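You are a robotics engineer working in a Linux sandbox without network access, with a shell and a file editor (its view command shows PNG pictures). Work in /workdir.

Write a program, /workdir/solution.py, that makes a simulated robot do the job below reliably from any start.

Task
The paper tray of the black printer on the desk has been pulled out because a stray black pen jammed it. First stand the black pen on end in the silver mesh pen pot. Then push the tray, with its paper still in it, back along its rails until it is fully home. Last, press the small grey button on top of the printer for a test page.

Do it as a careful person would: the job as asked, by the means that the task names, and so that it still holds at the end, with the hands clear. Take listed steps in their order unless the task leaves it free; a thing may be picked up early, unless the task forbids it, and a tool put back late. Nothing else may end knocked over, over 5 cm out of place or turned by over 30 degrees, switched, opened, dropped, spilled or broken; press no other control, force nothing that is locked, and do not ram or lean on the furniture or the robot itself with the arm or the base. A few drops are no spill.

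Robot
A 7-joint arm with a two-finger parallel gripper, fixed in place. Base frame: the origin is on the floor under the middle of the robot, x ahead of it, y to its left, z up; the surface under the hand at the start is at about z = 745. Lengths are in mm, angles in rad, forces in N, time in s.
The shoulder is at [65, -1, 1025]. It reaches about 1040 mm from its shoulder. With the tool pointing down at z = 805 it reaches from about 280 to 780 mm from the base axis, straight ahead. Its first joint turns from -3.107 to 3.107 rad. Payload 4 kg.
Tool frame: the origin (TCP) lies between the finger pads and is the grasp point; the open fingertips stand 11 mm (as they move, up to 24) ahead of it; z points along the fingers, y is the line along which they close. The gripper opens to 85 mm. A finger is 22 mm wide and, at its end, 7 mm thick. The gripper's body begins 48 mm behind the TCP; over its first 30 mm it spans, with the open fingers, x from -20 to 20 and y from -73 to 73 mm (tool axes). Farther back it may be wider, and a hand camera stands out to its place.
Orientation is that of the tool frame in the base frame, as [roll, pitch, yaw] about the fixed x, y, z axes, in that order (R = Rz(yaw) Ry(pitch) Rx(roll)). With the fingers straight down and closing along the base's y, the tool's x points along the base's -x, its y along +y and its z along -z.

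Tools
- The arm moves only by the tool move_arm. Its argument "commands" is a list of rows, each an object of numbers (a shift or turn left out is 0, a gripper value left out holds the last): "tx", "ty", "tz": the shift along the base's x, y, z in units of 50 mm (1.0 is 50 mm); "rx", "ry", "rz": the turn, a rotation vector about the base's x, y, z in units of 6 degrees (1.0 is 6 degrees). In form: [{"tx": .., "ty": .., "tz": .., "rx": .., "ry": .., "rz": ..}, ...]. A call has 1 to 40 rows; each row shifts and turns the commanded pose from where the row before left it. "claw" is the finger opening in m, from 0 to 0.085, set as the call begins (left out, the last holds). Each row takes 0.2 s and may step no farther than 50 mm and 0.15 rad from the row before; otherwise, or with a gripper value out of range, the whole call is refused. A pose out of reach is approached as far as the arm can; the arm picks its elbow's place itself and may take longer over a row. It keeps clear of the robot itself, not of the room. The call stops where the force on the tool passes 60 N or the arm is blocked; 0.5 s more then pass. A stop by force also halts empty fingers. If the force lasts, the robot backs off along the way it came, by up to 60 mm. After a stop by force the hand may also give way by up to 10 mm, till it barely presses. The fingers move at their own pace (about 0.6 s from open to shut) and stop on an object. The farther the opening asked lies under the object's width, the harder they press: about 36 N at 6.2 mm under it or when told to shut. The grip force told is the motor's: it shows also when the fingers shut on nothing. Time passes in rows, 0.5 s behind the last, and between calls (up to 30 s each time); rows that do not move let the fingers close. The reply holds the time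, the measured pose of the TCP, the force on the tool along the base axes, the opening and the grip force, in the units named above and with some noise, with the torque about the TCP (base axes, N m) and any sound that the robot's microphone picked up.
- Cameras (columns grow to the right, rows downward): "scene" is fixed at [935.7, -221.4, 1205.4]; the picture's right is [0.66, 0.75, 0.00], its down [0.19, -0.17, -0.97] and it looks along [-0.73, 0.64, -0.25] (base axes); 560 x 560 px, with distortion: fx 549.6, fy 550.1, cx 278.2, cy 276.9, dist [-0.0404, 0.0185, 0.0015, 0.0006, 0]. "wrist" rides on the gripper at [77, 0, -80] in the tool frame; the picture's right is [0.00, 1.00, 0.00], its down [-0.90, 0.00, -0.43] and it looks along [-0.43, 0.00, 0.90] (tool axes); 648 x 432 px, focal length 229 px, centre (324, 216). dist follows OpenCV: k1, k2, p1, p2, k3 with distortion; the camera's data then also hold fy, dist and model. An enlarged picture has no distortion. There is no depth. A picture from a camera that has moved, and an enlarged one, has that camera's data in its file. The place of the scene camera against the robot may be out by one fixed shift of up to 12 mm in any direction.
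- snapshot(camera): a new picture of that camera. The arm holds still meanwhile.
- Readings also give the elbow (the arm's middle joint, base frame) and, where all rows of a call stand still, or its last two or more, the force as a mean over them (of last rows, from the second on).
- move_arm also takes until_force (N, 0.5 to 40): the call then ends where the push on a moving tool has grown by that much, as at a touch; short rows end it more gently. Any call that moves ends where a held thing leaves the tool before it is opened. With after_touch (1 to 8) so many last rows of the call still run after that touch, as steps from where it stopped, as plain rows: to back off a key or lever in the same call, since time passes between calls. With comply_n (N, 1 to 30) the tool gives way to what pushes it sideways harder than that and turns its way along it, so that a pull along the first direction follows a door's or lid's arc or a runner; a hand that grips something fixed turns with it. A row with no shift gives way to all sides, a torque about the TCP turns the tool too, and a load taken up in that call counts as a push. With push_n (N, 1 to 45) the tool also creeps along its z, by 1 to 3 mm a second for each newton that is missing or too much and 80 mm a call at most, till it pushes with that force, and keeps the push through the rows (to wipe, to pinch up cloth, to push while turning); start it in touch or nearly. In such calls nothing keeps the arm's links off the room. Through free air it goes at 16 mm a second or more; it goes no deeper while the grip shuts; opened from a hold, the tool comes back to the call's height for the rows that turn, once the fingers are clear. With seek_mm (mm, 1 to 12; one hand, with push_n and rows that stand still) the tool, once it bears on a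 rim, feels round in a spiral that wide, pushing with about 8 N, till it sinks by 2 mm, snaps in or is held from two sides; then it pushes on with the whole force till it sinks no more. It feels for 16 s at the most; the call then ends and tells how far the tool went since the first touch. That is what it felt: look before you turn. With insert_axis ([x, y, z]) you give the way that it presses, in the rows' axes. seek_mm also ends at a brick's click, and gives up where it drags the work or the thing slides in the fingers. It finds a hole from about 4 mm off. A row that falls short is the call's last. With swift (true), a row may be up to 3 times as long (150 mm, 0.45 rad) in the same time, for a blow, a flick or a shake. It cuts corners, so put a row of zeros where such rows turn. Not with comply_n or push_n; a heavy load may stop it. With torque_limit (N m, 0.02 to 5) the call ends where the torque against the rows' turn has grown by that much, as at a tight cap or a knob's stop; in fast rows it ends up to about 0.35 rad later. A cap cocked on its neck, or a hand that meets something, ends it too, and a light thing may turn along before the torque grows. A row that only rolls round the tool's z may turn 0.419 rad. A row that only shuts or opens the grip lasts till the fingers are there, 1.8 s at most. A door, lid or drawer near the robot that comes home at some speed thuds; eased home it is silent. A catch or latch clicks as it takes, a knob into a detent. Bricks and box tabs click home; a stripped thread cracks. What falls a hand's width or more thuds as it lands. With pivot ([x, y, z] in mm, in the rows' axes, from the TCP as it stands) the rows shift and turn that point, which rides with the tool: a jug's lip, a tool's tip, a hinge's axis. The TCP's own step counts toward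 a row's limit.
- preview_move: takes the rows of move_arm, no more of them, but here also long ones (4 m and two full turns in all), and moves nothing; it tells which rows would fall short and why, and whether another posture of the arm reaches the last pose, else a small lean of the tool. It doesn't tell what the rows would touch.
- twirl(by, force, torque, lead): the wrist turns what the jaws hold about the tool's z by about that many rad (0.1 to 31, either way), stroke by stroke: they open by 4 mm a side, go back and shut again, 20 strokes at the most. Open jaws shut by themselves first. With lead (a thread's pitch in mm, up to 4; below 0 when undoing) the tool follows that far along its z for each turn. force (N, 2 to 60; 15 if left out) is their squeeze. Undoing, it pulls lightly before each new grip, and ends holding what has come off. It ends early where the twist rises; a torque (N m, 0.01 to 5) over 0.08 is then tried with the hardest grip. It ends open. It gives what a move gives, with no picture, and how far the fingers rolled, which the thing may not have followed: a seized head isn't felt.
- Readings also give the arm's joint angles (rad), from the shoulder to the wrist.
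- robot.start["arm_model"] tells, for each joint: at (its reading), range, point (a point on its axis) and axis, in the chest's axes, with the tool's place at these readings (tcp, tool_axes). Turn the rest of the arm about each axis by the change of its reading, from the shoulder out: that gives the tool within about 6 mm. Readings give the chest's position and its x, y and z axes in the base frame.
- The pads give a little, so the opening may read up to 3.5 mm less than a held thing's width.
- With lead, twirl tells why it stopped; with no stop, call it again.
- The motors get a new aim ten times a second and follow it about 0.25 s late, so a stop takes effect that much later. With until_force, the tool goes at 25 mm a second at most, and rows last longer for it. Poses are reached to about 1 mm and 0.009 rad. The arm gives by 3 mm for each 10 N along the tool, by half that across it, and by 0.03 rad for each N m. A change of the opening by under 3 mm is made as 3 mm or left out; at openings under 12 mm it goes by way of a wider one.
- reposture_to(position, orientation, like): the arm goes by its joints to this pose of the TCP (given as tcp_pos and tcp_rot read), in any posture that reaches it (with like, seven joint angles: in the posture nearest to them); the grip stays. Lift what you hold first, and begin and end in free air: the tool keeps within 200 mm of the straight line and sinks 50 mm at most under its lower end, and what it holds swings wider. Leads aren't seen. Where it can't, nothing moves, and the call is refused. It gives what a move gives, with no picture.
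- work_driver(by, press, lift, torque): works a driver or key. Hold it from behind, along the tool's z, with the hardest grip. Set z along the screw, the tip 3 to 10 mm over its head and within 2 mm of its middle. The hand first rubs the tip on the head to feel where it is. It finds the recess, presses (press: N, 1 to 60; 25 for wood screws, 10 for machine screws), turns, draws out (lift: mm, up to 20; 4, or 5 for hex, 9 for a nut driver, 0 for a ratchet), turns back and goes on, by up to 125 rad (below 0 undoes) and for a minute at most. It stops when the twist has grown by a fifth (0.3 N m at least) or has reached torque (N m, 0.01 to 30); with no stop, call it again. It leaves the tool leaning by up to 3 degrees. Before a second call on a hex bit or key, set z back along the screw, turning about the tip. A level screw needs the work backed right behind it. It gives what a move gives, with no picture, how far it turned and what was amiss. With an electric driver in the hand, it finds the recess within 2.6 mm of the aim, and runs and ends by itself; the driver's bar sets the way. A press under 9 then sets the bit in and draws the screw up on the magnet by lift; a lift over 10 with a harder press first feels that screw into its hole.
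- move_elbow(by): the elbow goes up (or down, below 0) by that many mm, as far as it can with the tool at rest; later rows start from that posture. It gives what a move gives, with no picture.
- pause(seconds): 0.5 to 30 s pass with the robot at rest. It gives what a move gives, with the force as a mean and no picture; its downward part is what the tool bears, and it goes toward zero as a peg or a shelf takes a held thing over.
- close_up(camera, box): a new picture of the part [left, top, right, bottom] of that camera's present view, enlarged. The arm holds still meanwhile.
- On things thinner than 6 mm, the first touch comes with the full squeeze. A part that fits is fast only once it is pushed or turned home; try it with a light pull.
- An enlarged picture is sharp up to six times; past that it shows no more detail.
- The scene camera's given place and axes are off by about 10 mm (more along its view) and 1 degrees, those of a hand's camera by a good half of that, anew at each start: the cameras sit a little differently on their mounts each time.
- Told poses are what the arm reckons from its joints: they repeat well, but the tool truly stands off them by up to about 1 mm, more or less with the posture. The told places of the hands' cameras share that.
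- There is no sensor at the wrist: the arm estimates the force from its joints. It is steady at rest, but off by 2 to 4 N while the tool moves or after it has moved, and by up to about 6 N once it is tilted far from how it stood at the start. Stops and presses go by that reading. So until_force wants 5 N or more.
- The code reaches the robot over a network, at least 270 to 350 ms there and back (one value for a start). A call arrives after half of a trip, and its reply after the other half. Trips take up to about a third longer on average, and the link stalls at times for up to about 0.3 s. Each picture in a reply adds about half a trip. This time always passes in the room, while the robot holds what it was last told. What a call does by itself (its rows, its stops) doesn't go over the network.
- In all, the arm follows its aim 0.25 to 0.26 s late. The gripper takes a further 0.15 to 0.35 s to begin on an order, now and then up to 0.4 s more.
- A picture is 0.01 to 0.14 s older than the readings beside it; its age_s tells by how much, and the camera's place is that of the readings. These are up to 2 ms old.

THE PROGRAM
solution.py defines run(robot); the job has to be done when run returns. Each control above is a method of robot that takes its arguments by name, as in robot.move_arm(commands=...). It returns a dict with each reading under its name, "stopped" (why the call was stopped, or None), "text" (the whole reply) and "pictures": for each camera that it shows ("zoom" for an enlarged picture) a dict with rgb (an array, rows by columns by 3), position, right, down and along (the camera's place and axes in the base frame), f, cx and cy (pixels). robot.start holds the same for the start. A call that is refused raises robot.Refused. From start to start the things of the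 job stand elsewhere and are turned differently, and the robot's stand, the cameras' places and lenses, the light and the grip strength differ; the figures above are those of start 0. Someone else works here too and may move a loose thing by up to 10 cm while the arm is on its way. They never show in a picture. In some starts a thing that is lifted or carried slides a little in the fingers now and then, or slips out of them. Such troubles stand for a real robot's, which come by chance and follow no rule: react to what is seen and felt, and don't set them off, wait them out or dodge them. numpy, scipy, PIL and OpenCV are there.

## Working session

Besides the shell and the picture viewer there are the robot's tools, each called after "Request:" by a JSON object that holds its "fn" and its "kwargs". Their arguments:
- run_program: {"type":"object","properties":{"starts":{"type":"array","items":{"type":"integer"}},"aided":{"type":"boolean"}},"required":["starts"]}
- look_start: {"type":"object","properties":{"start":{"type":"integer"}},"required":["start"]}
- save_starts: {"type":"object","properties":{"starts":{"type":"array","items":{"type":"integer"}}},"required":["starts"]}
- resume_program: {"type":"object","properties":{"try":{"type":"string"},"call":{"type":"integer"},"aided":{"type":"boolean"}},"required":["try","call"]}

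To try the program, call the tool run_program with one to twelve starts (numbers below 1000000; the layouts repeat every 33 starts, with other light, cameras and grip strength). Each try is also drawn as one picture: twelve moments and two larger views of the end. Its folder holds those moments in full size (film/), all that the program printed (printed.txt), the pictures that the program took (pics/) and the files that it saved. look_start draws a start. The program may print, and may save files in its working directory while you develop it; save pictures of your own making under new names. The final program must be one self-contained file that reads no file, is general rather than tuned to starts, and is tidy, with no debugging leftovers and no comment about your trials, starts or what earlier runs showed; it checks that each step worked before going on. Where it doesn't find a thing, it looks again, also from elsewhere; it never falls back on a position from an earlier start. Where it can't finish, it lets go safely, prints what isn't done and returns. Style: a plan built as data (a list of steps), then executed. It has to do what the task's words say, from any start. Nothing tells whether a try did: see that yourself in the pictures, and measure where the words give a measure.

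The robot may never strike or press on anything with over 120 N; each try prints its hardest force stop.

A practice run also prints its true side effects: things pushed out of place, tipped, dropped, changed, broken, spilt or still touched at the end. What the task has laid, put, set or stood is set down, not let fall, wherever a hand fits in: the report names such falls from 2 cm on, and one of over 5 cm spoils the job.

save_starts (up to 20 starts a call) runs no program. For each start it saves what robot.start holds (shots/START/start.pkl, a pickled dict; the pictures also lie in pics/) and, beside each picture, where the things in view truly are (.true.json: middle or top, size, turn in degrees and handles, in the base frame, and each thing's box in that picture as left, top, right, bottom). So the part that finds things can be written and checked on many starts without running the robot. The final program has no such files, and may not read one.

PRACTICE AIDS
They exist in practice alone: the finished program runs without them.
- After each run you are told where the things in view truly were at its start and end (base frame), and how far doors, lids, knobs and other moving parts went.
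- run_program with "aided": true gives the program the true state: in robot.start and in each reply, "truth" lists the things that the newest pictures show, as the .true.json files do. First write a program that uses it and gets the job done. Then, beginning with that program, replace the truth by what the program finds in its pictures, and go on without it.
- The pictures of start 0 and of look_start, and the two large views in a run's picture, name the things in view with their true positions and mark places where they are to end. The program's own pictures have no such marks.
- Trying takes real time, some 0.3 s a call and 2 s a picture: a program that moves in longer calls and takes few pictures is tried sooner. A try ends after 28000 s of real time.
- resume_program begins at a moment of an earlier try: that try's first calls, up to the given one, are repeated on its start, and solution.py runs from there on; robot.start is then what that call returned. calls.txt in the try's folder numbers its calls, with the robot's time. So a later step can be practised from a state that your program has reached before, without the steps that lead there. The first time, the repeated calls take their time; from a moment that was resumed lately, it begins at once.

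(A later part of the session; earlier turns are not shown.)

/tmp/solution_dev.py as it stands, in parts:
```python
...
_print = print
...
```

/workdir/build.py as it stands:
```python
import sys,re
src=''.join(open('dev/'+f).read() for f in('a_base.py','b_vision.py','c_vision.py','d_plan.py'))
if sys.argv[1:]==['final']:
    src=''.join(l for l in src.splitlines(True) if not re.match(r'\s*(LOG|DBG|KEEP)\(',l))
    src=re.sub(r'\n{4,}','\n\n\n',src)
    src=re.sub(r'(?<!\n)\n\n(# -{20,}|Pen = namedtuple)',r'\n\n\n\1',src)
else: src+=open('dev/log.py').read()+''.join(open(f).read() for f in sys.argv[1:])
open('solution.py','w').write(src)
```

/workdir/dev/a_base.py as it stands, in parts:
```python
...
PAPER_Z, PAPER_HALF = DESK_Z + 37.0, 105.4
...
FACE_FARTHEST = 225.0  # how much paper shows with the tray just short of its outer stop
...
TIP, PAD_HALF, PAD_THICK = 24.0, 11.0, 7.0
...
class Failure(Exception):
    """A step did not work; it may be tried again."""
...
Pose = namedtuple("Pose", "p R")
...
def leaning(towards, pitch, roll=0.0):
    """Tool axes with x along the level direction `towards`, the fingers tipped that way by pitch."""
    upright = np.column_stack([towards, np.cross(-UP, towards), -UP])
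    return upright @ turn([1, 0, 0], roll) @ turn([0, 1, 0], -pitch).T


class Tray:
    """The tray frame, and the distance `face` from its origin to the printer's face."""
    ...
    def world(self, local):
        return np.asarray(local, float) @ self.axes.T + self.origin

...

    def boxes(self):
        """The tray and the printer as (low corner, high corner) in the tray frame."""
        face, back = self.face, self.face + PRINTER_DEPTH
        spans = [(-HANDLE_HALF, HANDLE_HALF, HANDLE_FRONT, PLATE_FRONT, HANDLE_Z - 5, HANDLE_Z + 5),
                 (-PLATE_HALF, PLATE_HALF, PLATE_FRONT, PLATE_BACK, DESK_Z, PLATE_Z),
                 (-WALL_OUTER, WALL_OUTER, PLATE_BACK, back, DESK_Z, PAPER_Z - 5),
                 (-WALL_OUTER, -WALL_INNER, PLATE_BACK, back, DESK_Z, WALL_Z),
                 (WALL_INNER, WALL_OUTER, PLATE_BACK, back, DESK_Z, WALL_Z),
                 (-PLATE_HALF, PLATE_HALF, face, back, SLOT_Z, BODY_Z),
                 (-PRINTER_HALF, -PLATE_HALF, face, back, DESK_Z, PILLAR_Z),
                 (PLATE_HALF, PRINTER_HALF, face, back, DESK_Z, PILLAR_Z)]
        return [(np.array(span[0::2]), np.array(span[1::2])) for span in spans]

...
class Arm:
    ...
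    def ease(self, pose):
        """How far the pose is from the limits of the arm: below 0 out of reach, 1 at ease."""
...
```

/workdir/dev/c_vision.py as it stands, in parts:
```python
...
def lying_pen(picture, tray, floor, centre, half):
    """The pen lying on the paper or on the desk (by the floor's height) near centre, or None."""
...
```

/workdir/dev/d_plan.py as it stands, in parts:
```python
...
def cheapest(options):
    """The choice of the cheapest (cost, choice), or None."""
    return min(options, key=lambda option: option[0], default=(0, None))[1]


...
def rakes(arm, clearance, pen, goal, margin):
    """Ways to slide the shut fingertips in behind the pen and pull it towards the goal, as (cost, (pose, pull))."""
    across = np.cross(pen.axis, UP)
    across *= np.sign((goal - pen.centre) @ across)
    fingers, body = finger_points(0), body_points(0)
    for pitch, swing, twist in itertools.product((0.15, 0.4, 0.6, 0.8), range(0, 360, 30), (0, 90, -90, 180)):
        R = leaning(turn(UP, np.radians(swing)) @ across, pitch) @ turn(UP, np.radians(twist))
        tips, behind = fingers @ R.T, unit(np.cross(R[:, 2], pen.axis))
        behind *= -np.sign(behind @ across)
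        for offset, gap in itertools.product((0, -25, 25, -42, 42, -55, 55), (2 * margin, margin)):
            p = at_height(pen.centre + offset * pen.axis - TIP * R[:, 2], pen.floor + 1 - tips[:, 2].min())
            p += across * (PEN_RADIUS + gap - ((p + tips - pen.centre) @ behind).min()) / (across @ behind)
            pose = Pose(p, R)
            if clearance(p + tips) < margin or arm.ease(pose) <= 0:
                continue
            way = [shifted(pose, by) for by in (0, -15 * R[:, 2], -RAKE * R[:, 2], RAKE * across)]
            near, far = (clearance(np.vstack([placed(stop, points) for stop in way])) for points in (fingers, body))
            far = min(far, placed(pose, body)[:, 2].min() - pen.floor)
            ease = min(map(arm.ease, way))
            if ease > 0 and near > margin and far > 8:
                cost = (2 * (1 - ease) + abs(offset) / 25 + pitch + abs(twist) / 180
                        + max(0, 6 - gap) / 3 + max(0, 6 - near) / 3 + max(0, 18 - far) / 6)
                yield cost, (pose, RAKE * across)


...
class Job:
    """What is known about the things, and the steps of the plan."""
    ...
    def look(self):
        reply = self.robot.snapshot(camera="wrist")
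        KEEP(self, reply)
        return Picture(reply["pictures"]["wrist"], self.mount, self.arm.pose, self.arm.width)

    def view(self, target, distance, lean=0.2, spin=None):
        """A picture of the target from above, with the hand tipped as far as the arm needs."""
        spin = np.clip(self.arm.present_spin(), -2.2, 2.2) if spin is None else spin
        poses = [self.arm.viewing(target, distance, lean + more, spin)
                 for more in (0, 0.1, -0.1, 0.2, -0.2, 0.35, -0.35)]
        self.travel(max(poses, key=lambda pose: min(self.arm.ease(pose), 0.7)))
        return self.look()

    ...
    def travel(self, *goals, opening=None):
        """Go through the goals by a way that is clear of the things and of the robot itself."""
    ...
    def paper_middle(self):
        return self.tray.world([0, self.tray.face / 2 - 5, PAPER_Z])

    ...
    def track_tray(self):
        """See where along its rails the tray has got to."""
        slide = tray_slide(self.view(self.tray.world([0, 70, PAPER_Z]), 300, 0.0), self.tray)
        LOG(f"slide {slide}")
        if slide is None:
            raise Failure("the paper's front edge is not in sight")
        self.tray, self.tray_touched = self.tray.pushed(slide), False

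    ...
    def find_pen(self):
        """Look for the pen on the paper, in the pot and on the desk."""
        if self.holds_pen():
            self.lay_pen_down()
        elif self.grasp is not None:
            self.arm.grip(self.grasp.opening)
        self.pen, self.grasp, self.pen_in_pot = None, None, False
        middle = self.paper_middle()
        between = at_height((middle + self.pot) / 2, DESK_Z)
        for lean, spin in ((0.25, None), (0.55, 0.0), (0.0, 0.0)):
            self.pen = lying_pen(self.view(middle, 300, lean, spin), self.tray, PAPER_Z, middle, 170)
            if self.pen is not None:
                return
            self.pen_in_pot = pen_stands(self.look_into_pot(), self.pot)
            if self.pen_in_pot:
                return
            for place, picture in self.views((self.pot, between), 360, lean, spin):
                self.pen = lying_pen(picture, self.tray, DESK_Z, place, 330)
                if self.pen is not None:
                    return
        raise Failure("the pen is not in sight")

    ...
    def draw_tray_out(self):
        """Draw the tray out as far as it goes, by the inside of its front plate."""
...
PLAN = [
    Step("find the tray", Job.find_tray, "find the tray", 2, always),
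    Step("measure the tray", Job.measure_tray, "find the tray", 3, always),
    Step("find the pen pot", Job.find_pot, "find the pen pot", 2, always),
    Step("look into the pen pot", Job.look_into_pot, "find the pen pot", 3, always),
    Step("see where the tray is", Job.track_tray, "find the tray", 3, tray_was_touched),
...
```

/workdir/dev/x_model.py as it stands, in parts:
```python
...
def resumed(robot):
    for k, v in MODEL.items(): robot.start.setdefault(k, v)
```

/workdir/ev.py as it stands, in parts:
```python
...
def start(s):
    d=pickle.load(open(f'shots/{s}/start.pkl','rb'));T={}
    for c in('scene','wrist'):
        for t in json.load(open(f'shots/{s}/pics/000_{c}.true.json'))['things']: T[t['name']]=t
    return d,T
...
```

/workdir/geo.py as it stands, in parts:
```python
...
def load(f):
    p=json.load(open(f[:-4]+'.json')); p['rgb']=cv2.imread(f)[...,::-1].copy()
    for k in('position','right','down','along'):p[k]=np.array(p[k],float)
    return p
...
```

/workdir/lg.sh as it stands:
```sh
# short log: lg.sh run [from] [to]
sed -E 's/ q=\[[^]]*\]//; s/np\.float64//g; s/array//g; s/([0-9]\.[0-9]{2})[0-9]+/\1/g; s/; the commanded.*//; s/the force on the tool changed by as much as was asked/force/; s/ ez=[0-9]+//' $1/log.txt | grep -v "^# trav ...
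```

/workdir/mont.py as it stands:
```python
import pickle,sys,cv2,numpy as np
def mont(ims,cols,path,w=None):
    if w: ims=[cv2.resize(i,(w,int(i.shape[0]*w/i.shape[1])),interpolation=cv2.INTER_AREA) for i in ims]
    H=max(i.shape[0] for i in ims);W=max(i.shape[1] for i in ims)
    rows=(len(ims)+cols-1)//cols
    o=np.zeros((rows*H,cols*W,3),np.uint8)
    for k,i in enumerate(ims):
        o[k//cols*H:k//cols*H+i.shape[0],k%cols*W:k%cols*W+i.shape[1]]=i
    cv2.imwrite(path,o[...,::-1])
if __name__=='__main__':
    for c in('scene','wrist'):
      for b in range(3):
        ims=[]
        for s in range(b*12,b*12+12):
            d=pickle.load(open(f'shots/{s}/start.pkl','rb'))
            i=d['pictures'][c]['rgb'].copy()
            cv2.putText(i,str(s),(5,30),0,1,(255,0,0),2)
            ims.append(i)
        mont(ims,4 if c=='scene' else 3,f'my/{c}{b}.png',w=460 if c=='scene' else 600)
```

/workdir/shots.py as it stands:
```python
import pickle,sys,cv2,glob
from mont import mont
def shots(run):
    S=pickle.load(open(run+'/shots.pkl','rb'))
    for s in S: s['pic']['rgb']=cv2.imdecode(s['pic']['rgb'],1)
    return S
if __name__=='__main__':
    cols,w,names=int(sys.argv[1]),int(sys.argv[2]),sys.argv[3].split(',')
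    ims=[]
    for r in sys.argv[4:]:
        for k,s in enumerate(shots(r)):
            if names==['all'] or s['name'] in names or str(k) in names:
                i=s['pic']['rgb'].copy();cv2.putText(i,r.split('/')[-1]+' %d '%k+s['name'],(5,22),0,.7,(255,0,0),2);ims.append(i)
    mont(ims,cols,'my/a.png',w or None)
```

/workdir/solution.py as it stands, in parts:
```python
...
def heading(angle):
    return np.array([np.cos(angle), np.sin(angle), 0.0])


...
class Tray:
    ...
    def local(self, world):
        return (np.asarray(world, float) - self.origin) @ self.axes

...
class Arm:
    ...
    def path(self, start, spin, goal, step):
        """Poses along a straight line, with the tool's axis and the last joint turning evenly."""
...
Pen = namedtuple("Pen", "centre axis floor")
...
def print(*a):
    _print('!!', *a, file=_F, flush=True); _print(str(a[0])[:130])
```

View /workdir/runs/036_start1083/film.png

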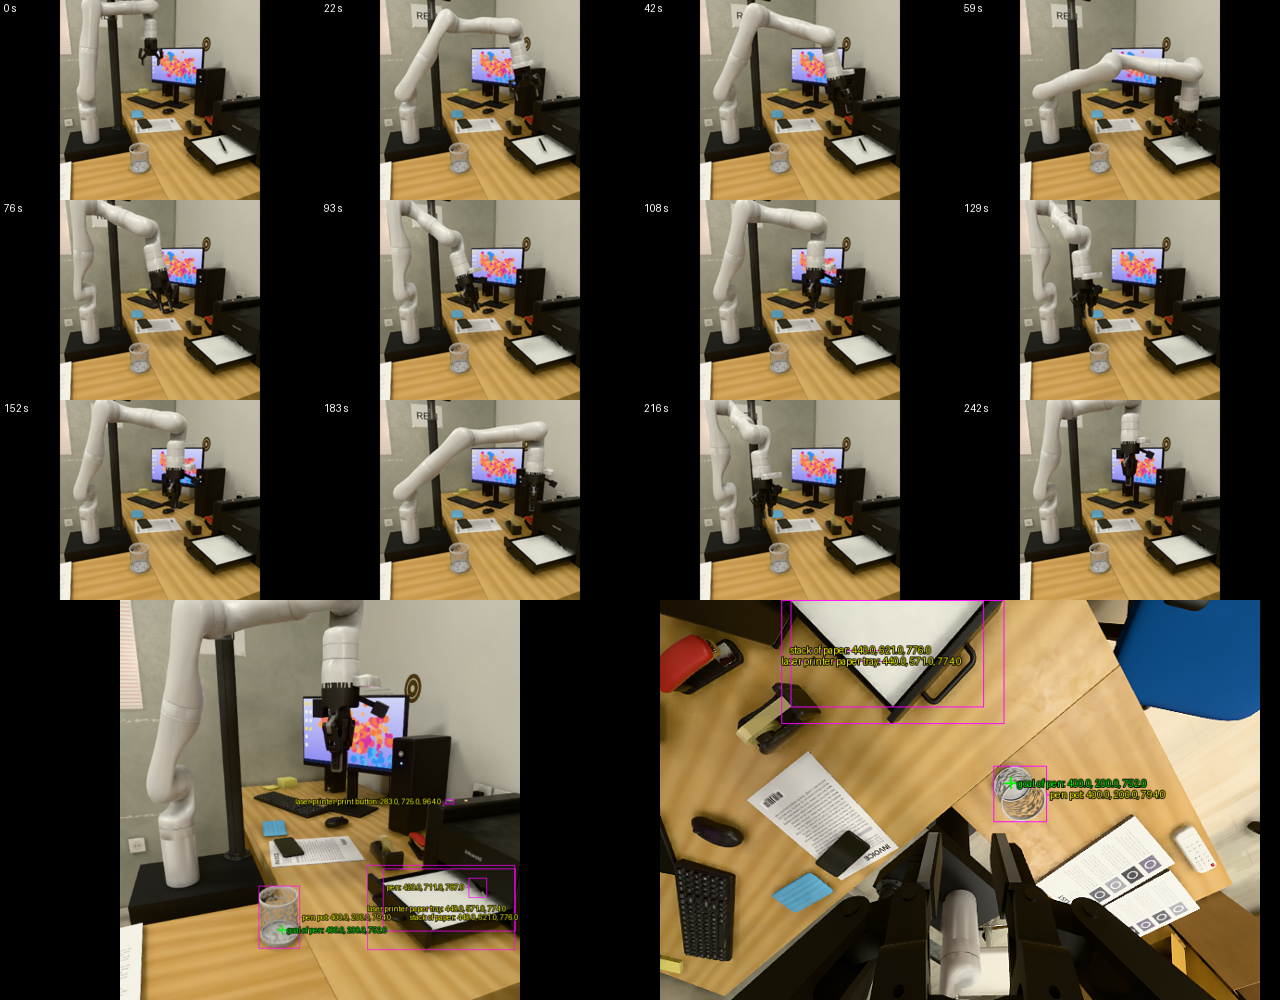

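```bash
cd /workdir && python shots.py 2 0 8,9,13,17 runs/036_start1083 && grep -n "^# == measure" -A 22 runs/036_start1083/log.txt | grep -v "^.*t=" | cut -c1-200; grep -h "" runs/036_start1083/log.txt | grep -n "tray " | head -5 | cut -c1-200
```

```text
5:# == measure the tray 
6-# way 865.0 0 dip 0 room 23 
8-@ 1 measure_tray w=85.1 pen [429.0, 609.0, 787.0] -26.0 0 pot [400.0, 200.0, 794.0]
9-# way 865.0 0 dip 0 room 23 
12-@ 2 measure_tray w=85.1 pen [429.0, 609.0, 787.0] -26.0 0 pot [400.0, 200.0, 794.0]
14-# way 865.0 0 dip 0 room 23 
16-@ 3 measure_tray w=85.1 pen [429.0, 609.0, 787.0] -26.0 0 pot [400.0, 200.0, 794.0]
17-# way 865.0 0 dip 0 room 23 
19-@ 4 measure_tray w=85.1 pen [429.0, 609.0, 787.0] -26.0 0 pot [400.0, 200.0, 794.0]
20-# tray [ 4.38901e+02  4.75300e+02 -8.00000e-03  1.99419e+02] mount [-3.528e+00 -1.505e+00  7.772e+00  6.000e-03 -2.000e-03 -1.000e-03] {'error': 0.12, 'n': [[26, 26, 33, 33], [26, 26, 33, 33], [26,
21-# == find the pen pot 
22-# way 865.0 0 dip 0 room 23 
24-@ 5 views w=85.1 pen [429.0, 609.0, 787.0] -26.0 0 pot [400.0, 200.0, 794.0]
25-# pot [399.72558971 199.30476679 745.        ] {'pot': 0.6899999976158142}
26-# == look into the pen pot 
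27-# way 865.0 0 dip 0 room 23 
1:# == find the tray 
4:@ 0 find_tray w=85.1 pen [429.0, 609.0, 787.0] -26.0 0 pot [400.0, 200.0, 794.0]
5:# == measure the tray 
8:@ 1 measure_tray w=85.1 pen [429.0, 609.0, 787.0] -26.0 0 pot [400.0, 200.0, 794.0]
12:@ 2 measure_tray w=85.1 pen [429.0, 609.0, 787.0] -26.0 0 pot [400.0, 200.0, 794.0]
```

View /workdir/my/a.png

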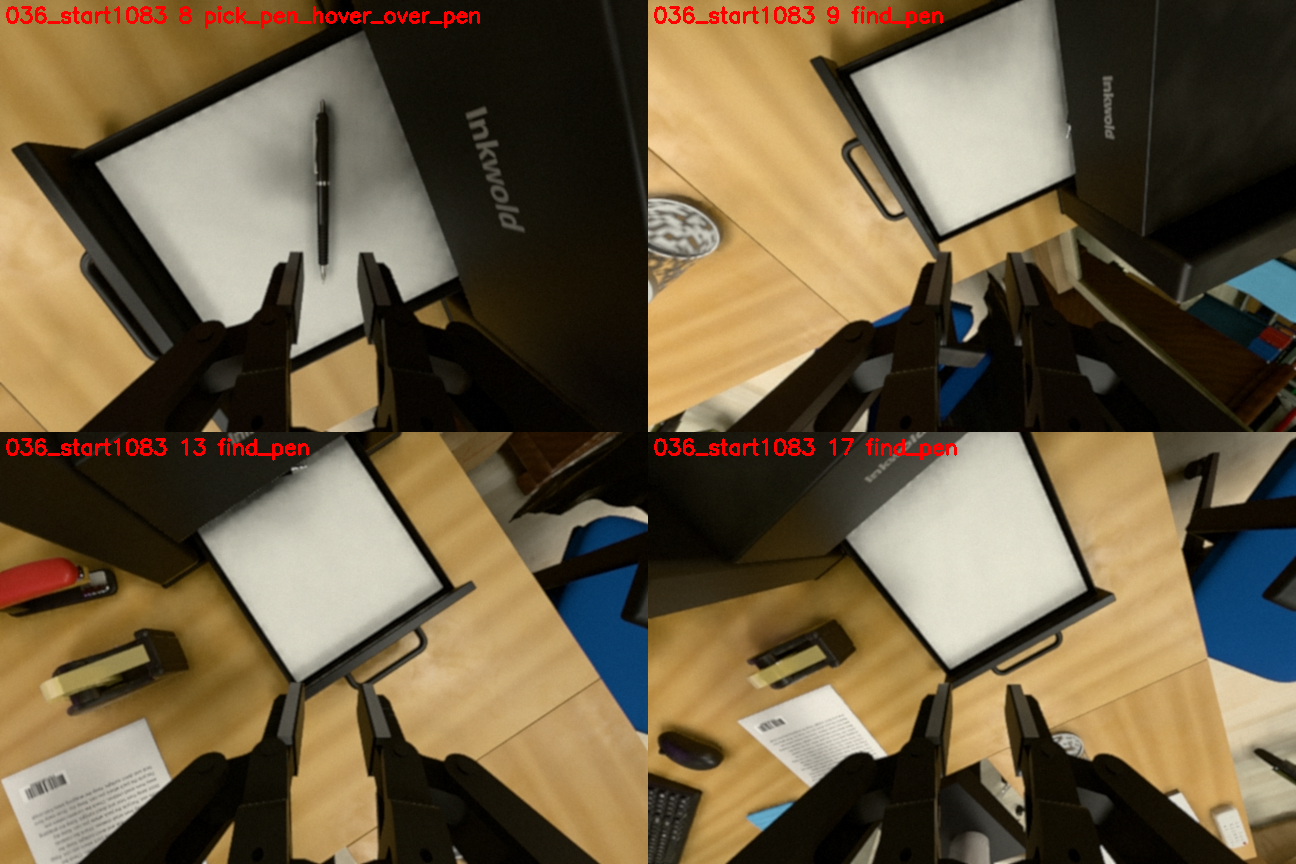

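```bash
cd /workdir && cat dev/x_model.py | cut -c1-200; cat dev/x_resume.py; sed -n 28,42p runs/036_start1083/calls.txt; grep -n "def lying_pen" -A 50 dev/c_vision.py dev/b_vision.py | grep -n DBG
```

```text
MODEL = {'arm_model': {'point': [[60.0, 0.0, -128.4], [65.1, -1.6, 0.0], [77.7, 17.8, 209.2], [78.2, 40.9, 418.4], [131.9, 239.5, 452.4], [162.1, 339.6, 469.6], [161.9, 339.5, 302.2]], 'tcp': [161.9, 
def resumed(robot):
    for k, v in MODEL.items(): robot.start.setdefault(k, v)

_run = run
def run(robot):
    resumed(robot)
    robot.start['pictures'] = {c: robot.snapshot(camera=c)['pictures'][c] for c in ('scene', 'wrist')}
    _run(robot)
28 46.5 s move_arm
29 47.0 s snapshot
30 49.0 s move_arm
31 53.4 s move_arm
32 54.5 s move_arm
33 56.8 s move_arm
34 59.3 s move_arm
35 61.9 s move_arm
36 62.3 s preview_move
37 64.8 s move_arm
38 65.1 s snapshot
39 65.9 s preview_move
40 69.3 s move_arm
41 69.7 s snapshot
42 70.4 s preview_move
41:dev/c_vision.py-79-        DBG(pen=(round(shown, 2), round(float(fill), 2), alone))
```

```bash
cd /workdir && cat > dev/x_slot.py <<'E'

def run(robot):
    resumed(robot)
    job = Job(robot); arm = job.arm
    job.tray = Tray(438.9, 475.3, -0.008, 199.4); job.mount = np.array([-3.528, -1.505, 7.772, .006, -.002, -.001])
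    job.pot = np.array([400., 199, 745])
    def low():
        for back, up in ((200, 60), (130, 40)):
            R = leaning(-job.tray.inward, -0.5)
            pose = Pose(job.tray.world([0, job.tray.face - back + 100, PAPER_Z + TIP + up]), R)
            _print('ease', arm.ease(pose), arm.spin(pose))
            try:
                job.travel(pose, opening=85); job.look()
            except Failure as e: _print(e)
    job.draw_tray_out(); job.track_tray(); _print(job.tray.values)
    middle = job.paper_middle()
    for lean, spin in ((0.25, None), (0.55, 0.0), (0.8, 1.57), (0.8, -1.57)):
        _print(lying_pen(job.view(middle, 300, lean, spin), job.tray, PAPER_Z, middle, 170), _D)
    low()
E
python build.py dev/x_model.py dev/x_slot.py
```

```text
(no output)
```

Request:
{"fn": "resume_program", "kwargs": {"try": "036_start1083", "call": 38, "aided": true}}

```text
start 1083: the program ran to its end; ended at 129 s after 30 calls; force stops 0; side effects: none; picture: runs/037_start1083/film.png
truly, at the start (base frame, mm): pen middle [429.0, 609.0, 787.0], turned -26.0 degrees; pen pot middle [400.0, 200.0, 794.0], turned 90.0 degrees; laser printer paper tray middle [440.0, 571.0, 774.0], slid to 220.0 (shut 0.0, open 246.0); laser printer print button middle [283.0, 725.0, 964.0], slid to -0.0 (shut 0.0, open 3.0); computer power button middle [-32.0, 767.0, 1055.0], slid to -0.0 (shut 0.0, open 3.0); mobile phone middle [-45.0, 342.0, 751.0], turned 90.0 degrees; invoice middle [0.0, 420.0, 746.0], turned 170.0 degrees
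truly, at the end (base frame, mm): pen middle [420.0, 691.0, 787.0], turned -21.0 degrees; pen pot middle [400.0, 200.0, 794.0], turned 90.0 degrees; laser printer paper tray middle [440.0, 551.0, 774.0], slid to 240.0 (shut 0.0, open 246.0); stack of paper middle [440.0, 601.0, 776.0], turned 0.0 degrees; laser printer middle [440.0, 845.0, 852.0], turned 0.0 degrees; tape dispenser middle [150.0, 610.0, 781.0], turned 170.0 degrees; stapler arm middle [128.0, 751.0, 786.0], turned to -0.0 degrees (shut 0.0, open 9.0); stapler middle [130.0, 750.0, 761.0], turned 160.0 degrees
truly, parts that move: laser printer paper tray slides from 0 (shut) to 246 (open) mm: 220 at the start, 220 to 240 on the way, 240 at the end; laser printer print button slides from 0 (shut) to 3 (open) mm: -0 at the start, -0 to -0 on the way, -0 at the end; computer power button slides from 0 (shut) to 3 (open) mm: -0 at the start, -0 to -0 on the way, -0 at the end; stapler arm turns from 0 (shut) to 9 (open) degrees: -0 at the start, -0 to -0 on the way, -0 at the end
[ 4.38741148e+02  4.55443867e+02 -8.00000000e-03  2.19256769e+02]
Pen(centre=array([416.93300274, 696.54970899, 787.        ]), axis=array([-0.88510292,  0.46539534,  0.        ]), floor=782.0) {'pen': (np.float64(0.44), 0.74, np.True_)}
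Pen(centre=array([416.28173679, 692.88279205, 787.        ]), axis=array([-0.91885445,  0.39459662,  0.        ]), floor=782.0) {'pen': (np.float64(0.49), 0.91, np.True_)}
Pen(centre=array([416.36822941, 692.69113564, 787.        ]), axis=array([-0.92215159,  0.38682871,  0.        ]), floor=782.0) {'pen': (np.float64(0.54), 0.72, np.True_)}
Pen(centre=array([415.85481518, 693.28092719, 787.        ]), axis=array([-0.91912986,  0.3939547 ,  0.        ]), floor=782.0) {'pen': (np.float64(0.6), 0.79, np.True_)}
ease 1.0 -2.05115109274718
ease 1.0 -2.2132799911460523
```

```bash
cd /workdir && python shots.py 2 0 all runs/037_start1083; bash lg.sh runs/037_start1083 "." "zzz" | head -30
```

```text
# way 865.0 0 dip 0 room 23 
  t=75.3 n=40 {'claw': 0.0} p=[440.3, 494.9, 885.5] F=[-0.7, 1.1, 0.9] w=0.0 g=16.9 
  t=77.9 n=9 {'claw': 0.0} p=[437.9, 491.1, 852.8] F=[0.9, 0.7, 2.4] w=0.0 g=16.7 
  t=79.0 n=1 {} p=[439.7, 492.1, 856.7] F=[1.4, 0.5, 1.1] w=0.0 g=17.2 
  t=80.8 n=5 {} p=[439.2, 490.4, 816.0] F=[2.0, -0.7, 2.3] w=0.0 g=16.9 
  t=86.5 n=24 {'until_force': 35} p=[439.0, 457.8, 817.0] F=[1.4, 7.9, -0.8] w=0.0 g=11.1 
# drawn out to 222.9 
  t=88.8 n=7 {} p=[439.1, 460.4, 876.4] F=[1.3, 0.5, 0.4] w=0.0 g=17.1 
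  t=89.9 n=1 {} p=[439.2, 464.6, 876.8] F=[0.8, 0.8, 0.9] w=0.0 g=16.7 
# way 865.0 0 dip 0 room 23 
  t=92.5 n=7 {} p=[411.3, 541.9, 1000.1] F=[0.8, 1.2, -0.7] w=0.0 g=17.6 
@ 0 track_tray w=0.0 pen [420.0, 691.0, 787.0] -21.0 179 pot [400.0, 200.0, 794.0]
# slide 3.64 
  t=95.3 n=0 {'settle': 0.55} p=[411.1, 542.2, 1000.7] F=[1.0, 1.5, -1.0] w=0.0 g=16.9 
# way 865.0 0 dip 0 room 23 
  t=97.5 n=4 {} p=[392.6, 552.2, 997.0] F=[1.5, 1.0, 0.4] w=0.0 g=17.3 
@ 1  w=0.0 pen [420.0, 691.0, 787.0] -21.0 179 pot [400.0, 200.0, 794.0]
# way 865.0 0 dip 0 room 23 {'pen': [0.44, 0.74, 1.0]}
  t=104.6 n=26 {} p=[366.2, 451.5, 958.6] F=[0.6, 1.8, 2.8] w=0.0 g=17.2 
@ 2  w=0.0 pen [420.0, 691.0, 787.0] -21.0 179 pot [400.0, 200.0, 794.0]
# way 865.0 0 dip 0 room 23 {'pen': [0.49, 0.91, 1.0]}
  t=110.2 n=18 {} p=[417.1, 454.6, 975.0] F=[0.4, 2.3, -0.4] w=0.0 g=16.5 
@ 3  w=0.0 pen [420.0, 691.0, 787.0] -21.0 179 pot [400.0, 200.0, 794.0]
# way 865.0 0 dip 0 room 23 {'pen': [0.54, 0.72, 1.0]}
  t=119.0 n=34 {} p=[350.1, 499.4, 974.5] F=[2.3, 2.5, -0.3] w=0.0 g=17.0 
@ 4  w=0.0 pen [420.0, 691.0, 787.0] -21.0 179 pot [400.0, 200.0, 794.0]
# way 865.0 0 dip 0 room 23 {'pen': [0.6, 0.79, 1.0]}
  t=125.3 n=16 {'claw': 0.08} p=[439.9, 574.8, 865.7] F=[1.8, 1.8, 1.4] w=85.1 g=0.2 
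@ 5 low w=85.1 pen [420.0, 691.0, 787.0] -21.0 179 pot [400.0, 200.0, 794.0]
# way 865.0 0 dip 0 room 7 
```

View /workdir/my/a.png

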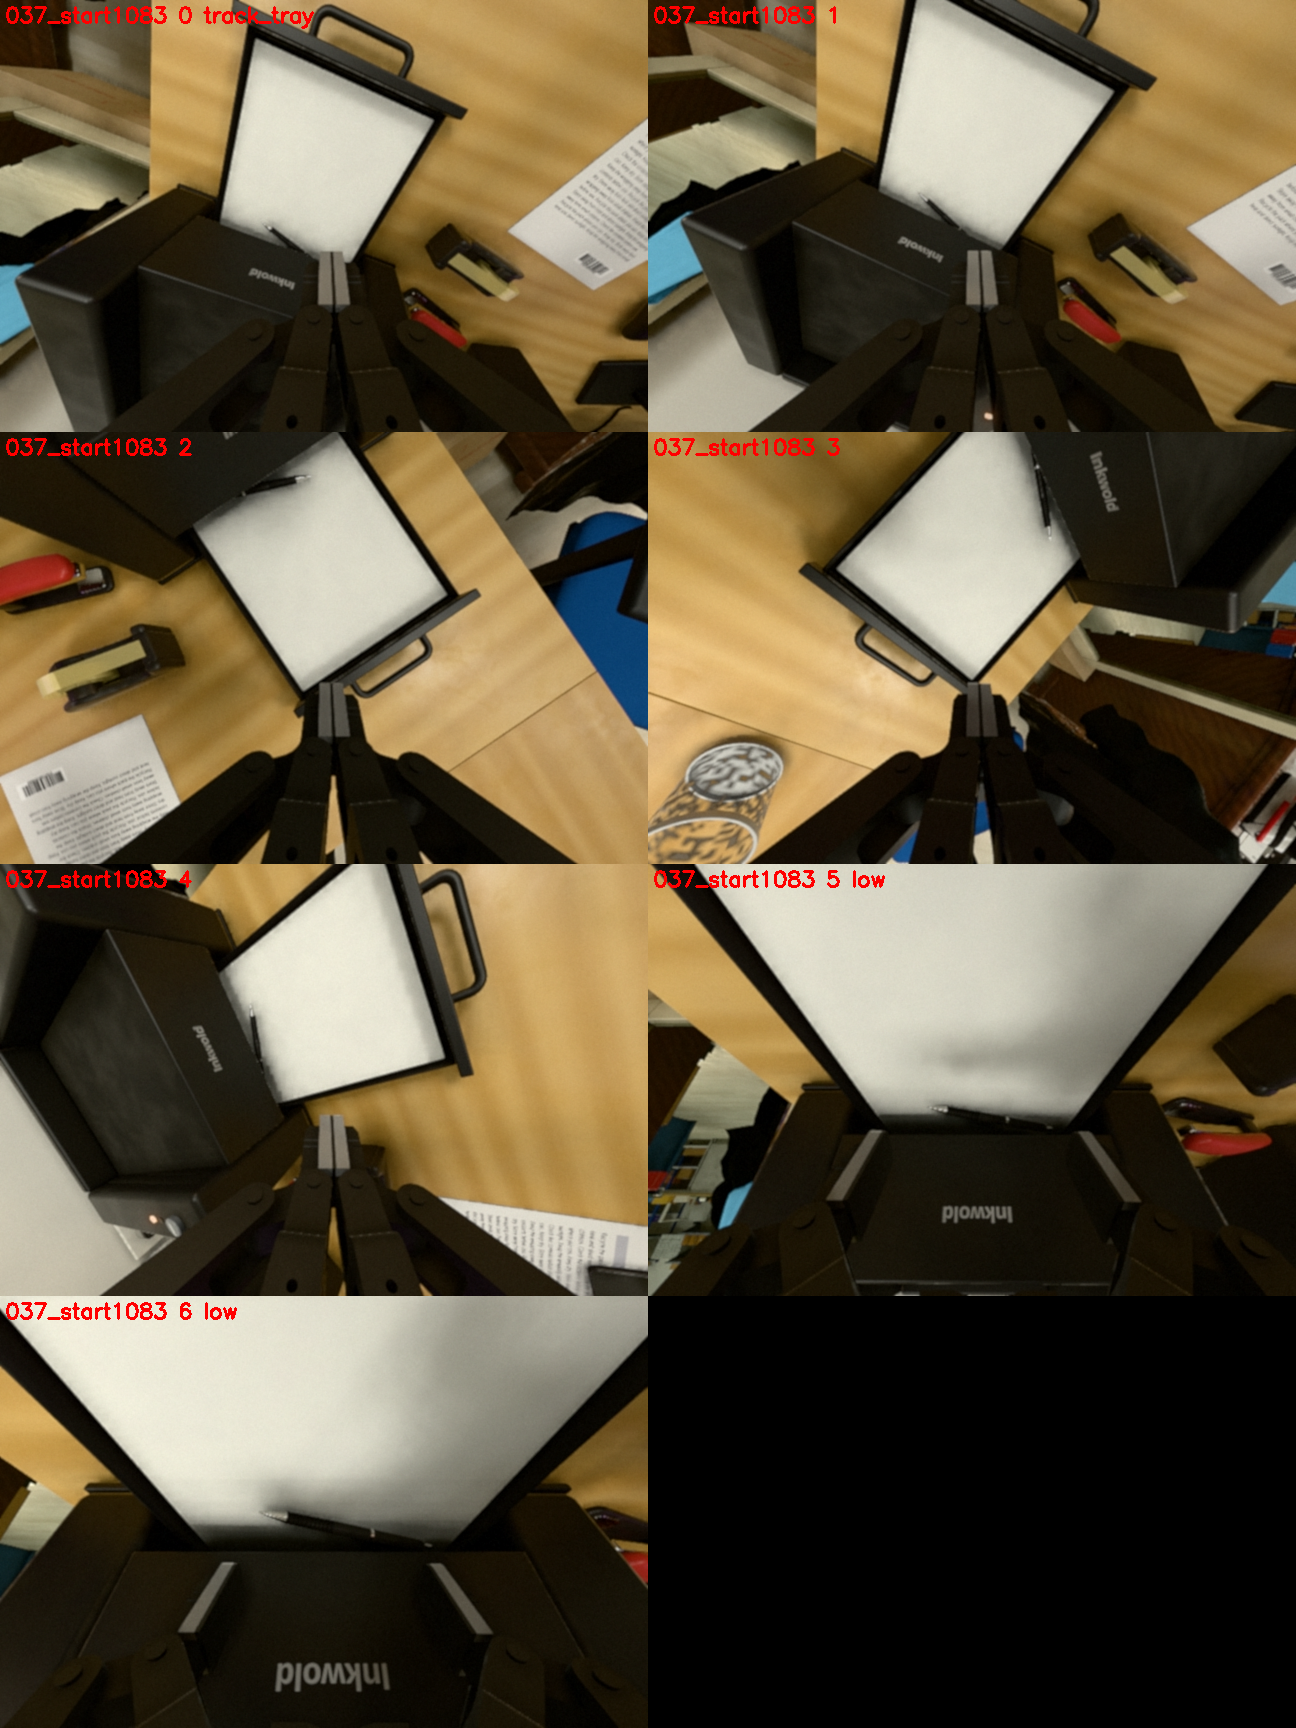

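```bash
cd /workdir && grep -n "def free_pen" -A 48 dev/d_plan.py; python build.py && cat > t20.py <<'E'
import pickle,numpy as np,time
import os; os.makedirs('/tmp/w',exist_ok=True); import sys; sys.path.insert(0,'/workdir'); os.chdir('/tmp/w')
import solution as S
from solution import *
class R: pass
r=R(); r.start=pickle.load(open('/workdir/shots/1083/start.pkl','rb')); j=Job(r)
j.pot=np.array([400.,199,745])
for face in (219.3,224):
  j.tray=Tray(438.8,674.7-face,-0.008,face)
  for dy in (0,-6,-12,-18):
    o=[]
    for deg in (-21,-10,0):
        pen=Pen(np.array([418,711.5-(face-199.4)+dy,787.]),heading(np.radians(deg)),PAPER_Z)
        goal=j.tray.world([0,60,0]); t=time.time()
        o.append([len(list(rakes(j.arm,j.clearance,pen,goal,m))) for m in (3,1.2)])
    print(face,round(j.tray.local(pen.centre)[1]-face,1),o,round(time.time()-t,1))
E
python t20.py
```

```text
322:    def free_pen(self):
323-        """Pull a pen that cannot be grasped where it lies towards the open, or move the tray out of its way."""
324-        pen = self.pen
325-        goal = self.tray.world([0, 60, 0] if pen.floor == PAPER_Z else [0, -140, 0])
326-        self.tray_touched = True
327-        choice = cheapest(rakes(self.arm, self.clearance, pen, goal, 3.0))
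328-        under_handle = pen.floor == DESK_Z and -90 < self.tray.local(pen.centre)[1] < 0
329-        if choice is None and pen.floor == PAPER_Z and self.tray.face < FACE_FARTHEST - 8:
330-            self.draw_tray_out()
331-        elif choice is None and under_handle and self.tray.face > 170:
332-            self.slide_tray_in(self.pushing(HANDLE_FRONT + 70, 0.0))
333-            self.leave_handle()
334-        else:
335-            choice = choice or cheapest(rakes(self.arm, self.clearance, pen, goal, 1.2))
336-            if choice is None:
337-                raise Failure("the pen is out of reach")
338-            self.rake(*choice)
339-
340-    def rake(self, pose, pull):
341-        """Slide the shut fingertips down to the floor behind the pen and pull."""
342-        arm, ahead = self.arm, pose.R[:, 2]
343-        LOG(f"rake {self.tray.local(pose.p).round()} z {pose.R[:, 2].round(2)} spin {arm.spin(pose):.1f} pull {pull.round()}")
344-        self.travel(shifted(pose, -RAKE * ahead), opening=0)
345-        arm.go(shifted(pose, -22 * ahead), step=10)
346-        arm.feel(pose.p + 5 * ahead - arm.pose.p, 6, 1.0)
347-        arm.follow([shifted(arm.pose, 1.5 * UP)])
348-        arm.feel(pull, 15, 2.5)
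349-        self.lift()
350-
351-    def draw_tray_out(self):
352-        """Draw the tray out as far as it goes, by the inside of its front plate."""
353-        arm, tray = self.arm, self.tray
354-        R = leaning(-tray.inward, 0.0)
355-        pose = Pose(tray.world([0, PLATE_BACK + 10 + PAD_HALF, PAPER_Z + 10 + TIP]), R)
356-        self.travel(shifted(pose, 40 * UP), opening=0)
357-        arm.go(pose, step=10)
358-        arm.feel(-(10 + FACE_FARTHEST - tray.face) * tray.inward, 35, 1.5)
359-        self.tray = tray.pushed(min(tray.local(arm.pose.p)[1] - PAD_HALF - PLATE_BACK, 0))
360-        LOG(f"drawn out to {self.tray.face:.1f}")
361-        arm.step(6 * tray.inward, HOVER * UP)
362-
363-    def lay_pen_down(self):
364-        """Lay the held pen on the middle of the paper and let go."""
365-        arm, middle = self.arm, self.tray.world([0, self.tray.face / 2 - 20, PAPER_Z + PEN_RADIUS])
366-        pose = cheapest(layings(arm, self.clearance, middle, self.grasp))
367-        if pose is None:
368-            raise Failure("there is no room to lay the pen down")
369-        self.travel(shifted(pose, ABOVE_POT * UP))
370-        arm.feel((15 - ABOVE_POT) * UP, 7, 4.0)
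219.3
219.3
219.3
219.3
224
224
224
224
```

```bash
cd /workdir && sed -i 's/^class R: pass/from builtins import print\nclass R: pass/' t20.py && python t20.py
```

```text
219.3 16.7 [[0, 0], [0, 0], [0, 0]] 1.1
219.3 10.7 [[0, 0], [0, 0], [0, 0]] 1.0
219.3 4.7 [[0, 0], [0, 0], [0, 0]] 1.0
219.3 -1.3 [[0, 6], [0, 0], [0, 0]] 1.1
224 12.0 [[0, 0], [0, 0], [0, 0]] 1.1
224 6.0 [[0, 0], [0, 0], [0, 0]] 1.0
224 0.0 [[0, 4], [0, 0], [0, 0]] 1.0
224 -6.0 [[6, 20], [0, 0], [0, 0]] 1.1
```

```bash
cd /workdir && python - <<'E'
p='dev/d_plan.py'; s=open(p).read()
s=s.replace("itertools.product((0.15, 0.4, 0.6, 0.8), range(0, 360, 30), (0, 90, -90, 180))","itertools.product((0.15, 0.4, 0.6, 0.8, 0.9), range(0, 360, 30), (0, 90, -90, 180))")
s=s.replace("(0, -25, 25, -42, 42, -55, 55)","(0, -25, 25, -42, 42, -55, 55, -68, 68)")
open('/tmp/d_try.py','w').write(s)
import subprocess
src=''.join(open('dev/'+f).read() for f in('a_base.py','b_vision.py','c_vision.py'))+s+open('dev/log.py').read()
open('solution.py','w').write(src)
E
sed -i 's/for m in (3,1.2)/for m in (1.2,0,-1,-2)/; s/for face in (219.3,224)/for face in (224,)/' t20.py; python t20.py; grep -n "def rakes" -A 6 dev/d_plan.py | cut -c1-140
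```

```text
224 12.0 [[0, 0, 7, 14], [0, 0, 0, 0], [0, 0, 0, 0]] 3.8
224 6.0 [[7, 14, 23, 29], [0, 0, 0, 2], [0, 0, 0, 0]] 3.5
224 0.0 [[24, 36, 47, 53], [0, 0, 10, 18], [0, 0, 0, 9]] 3.3
224 -6.0 [[52, 68, 72, 80], [5, 16, 28, 42], [0, 0, 4, 52]] 3.6
49:def rakes(arm, clearance, pen, goal, margin):
50-    """Ways to slide the shut fingertips in behind the pen and pull it towards the goal, as (cost, (pose, pull))."""
51-    across = np.cross(pen.axis, UP)
52-    across *= np.sign((goal - pen.centre) @ across)
53-    fingers, body = finger_points(0), body_points(0)
54-    for pitch, swing, twist in itertools.product((0.15, 0.4, 0.6, 0.8), range(0, 360, 30), (0, 90, -90, 180)):
55-        R = leaning(turn(UP, np.radians(swing)) @ across, pitch) @ turn(UP, np.radians(twist))
```

```bash
cd /workdir && cp /tmp/d_try.py dev/d_plan.py && python - <<'E'
p='dev/d_plan.py'; s=open(p).read()
s=s.replace('''    for pitch, swing, twist in itertools.product((0.15, 0.4, 0.6, 0.8, 0.9), range(0, 360, 30), (0, 90, -90, 180)):
''','''    for pitch, swing, twist in itertools.product((0.15, 0.4, 0.6, 0.8, 0.9), range(0, 360, 30), (0, 90, -90, 180)):
''')
s=s.replace('''            choice = choice or cheapest(rakes(self.arm, self.clearance, pen, goal, 1.2))
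            if choice is None:
''','''            for margin in (1.2, 0.0, -1.5):
                choice = choice or cheapest(rakes(self.arm, self.clearance, pen, goal, margin))
            if choice is None:
''')
s=s.replace('''        if choice is None and pen.floor == PAPER_Z and self.tray.face < FACE_FARTHEST - 8:
''','''        if choice is None and pen.floor == PAPER_Z and self.tray.has_play():
''')
s=s.replace('''        goal = self.tray.world([0, 60, 0] if pen.floor == PAPER_Z else [0, -140, 0])
        self.tray_touched = True
''','''        goal = self.tray.world([0, 60, 0] if pen.floor == PAPER_Z else [0, -140, 0])
        self.tray_touched = True
''')
s=s.replace("-(10 + FACE_FARTHEST - tray.face) * tray.inward, 35, 1.5)","-(14 + FACE_FARTHEST - tray.face) * tray.inward, 35, 1.5)")
s=s.replace('''                if self.pen is not None:
                    return
        raise Failure("the pen is not in sight")
''','''                if self.pen is not None:
                    return
            if self.tray.has_play():
                self.draw_tray_out()
                self.track_tray()
        raise Failure("the pen is not in sight")
''')
s=s.replace('''        """Look for the pen on the paper, in the pot and on the desk."""''','''        """Look for the pen on the paper, in the pot and on the desk, then with the tray drawn farther out."""''')
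open(p,'w').write(s)
p='dev/a_base.py'; s=open(p).read()
s=s.replace('''    def boxes(self):
''','''    def has_play(self):
        """Whether the tray can be drawn farther out."""
        return self.face < FACE_FARTHEST - 8

    def boxes(self):
''')
open(p,'w').write(s)
E
cat > dev/x_slot.py <<'E'

_init = Job.__init__
def init(self, robot):
    resumed(robot); _init(self, robot)
    self.tray = Tray(438.9, 475.3, -0.008, 199.4); self.mount = np.array([-3.528, -1.505, 7.772, .006, -.002, -.001])
    self.pot = np.array([400., 199, 745])
Job.__init__ = init
del PLAN[:4]
PLAN[0] = PLAN[0]._replace(back_to=PLAN[0].name)
del PLAN[-3:]
E
python build.py dev/x_model.py dev/x_slot.py; awk 'length>120' dev/d_plan.py | grep -v LOG | cut -c1-60
```

```text
(no output)
```

Request:
{"fn": "resume_program", "kwargs": {"try": "036_start1083", "call": 38, "aided": true}}

```text
start 1083: the program ran to its end; ended at 268 s after 94 calls; force stops 0; side effects: none; picture: runs/038_start1083/film.png
truly, at the start (base frame, mm): pen middle [429.0, 609.0, 787.0], turned -26.0 degrees; pen pot middle [400.0, 200.0, 794.0], turned 90.0 degrees; laser printer paper tray middle [440.0, 571.0, 774.0], slid to 220.0 (shut 0.0, open 246.0); laser printer print button middle [283.0, 725.0, 964.0], slid to -0.0 (shut 0.0, open 3.0); computer power button middle [-32.0, 767.0, 1055.0], slid to -0.0 (shut 0.0, open 3.0); mobile phone middle [-45.0, 342.0, 751.0], turned 90.0 degrees; invoice middle [0.0, 420.0, 746.0], turned 170.0 degrees
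truly, at the end (base frame, mm): pen middle [421.0, 184.0, 820.0], turned -38.0 degrees; pen pot middle [400.0, 200.0, 794.0], turned 90.0 degrees; laser printer paper tray middle [440.0, 548.0, 774.0], slid to 243.3 (shut 0.0, open 246.0); laser printer print button middle [283.0, 725.0, 964.0], slid to -0.0 (shut 0.0, open 3.0)
truly, parts that move: laser printer paper tray slides from 0 (shut) to 246 (open) mm: 220 at the start, 220 to 243.9 on the way, 243.3 at the end; laser printer print button slides from 0 (shut) to 3 (open) mm: -0 at the start, -0 to -0 on the way, -0 at the end; computer power button slides from 0 (shut) to 3 (open) mm: -0 at the start, -0 to -0 on the way, -0 at the end; stapler arm turns from 0 (shut) to 9 (open) degrees: -0 at the start, -0 to -0 on the way, -0 at the end
Could not pick up the pen: the pen had to be freed first.
Could not pick up the pen: the pen had to be freed first.
Could not pick up the pen: the pen had to be freed first.
The job is done.
```

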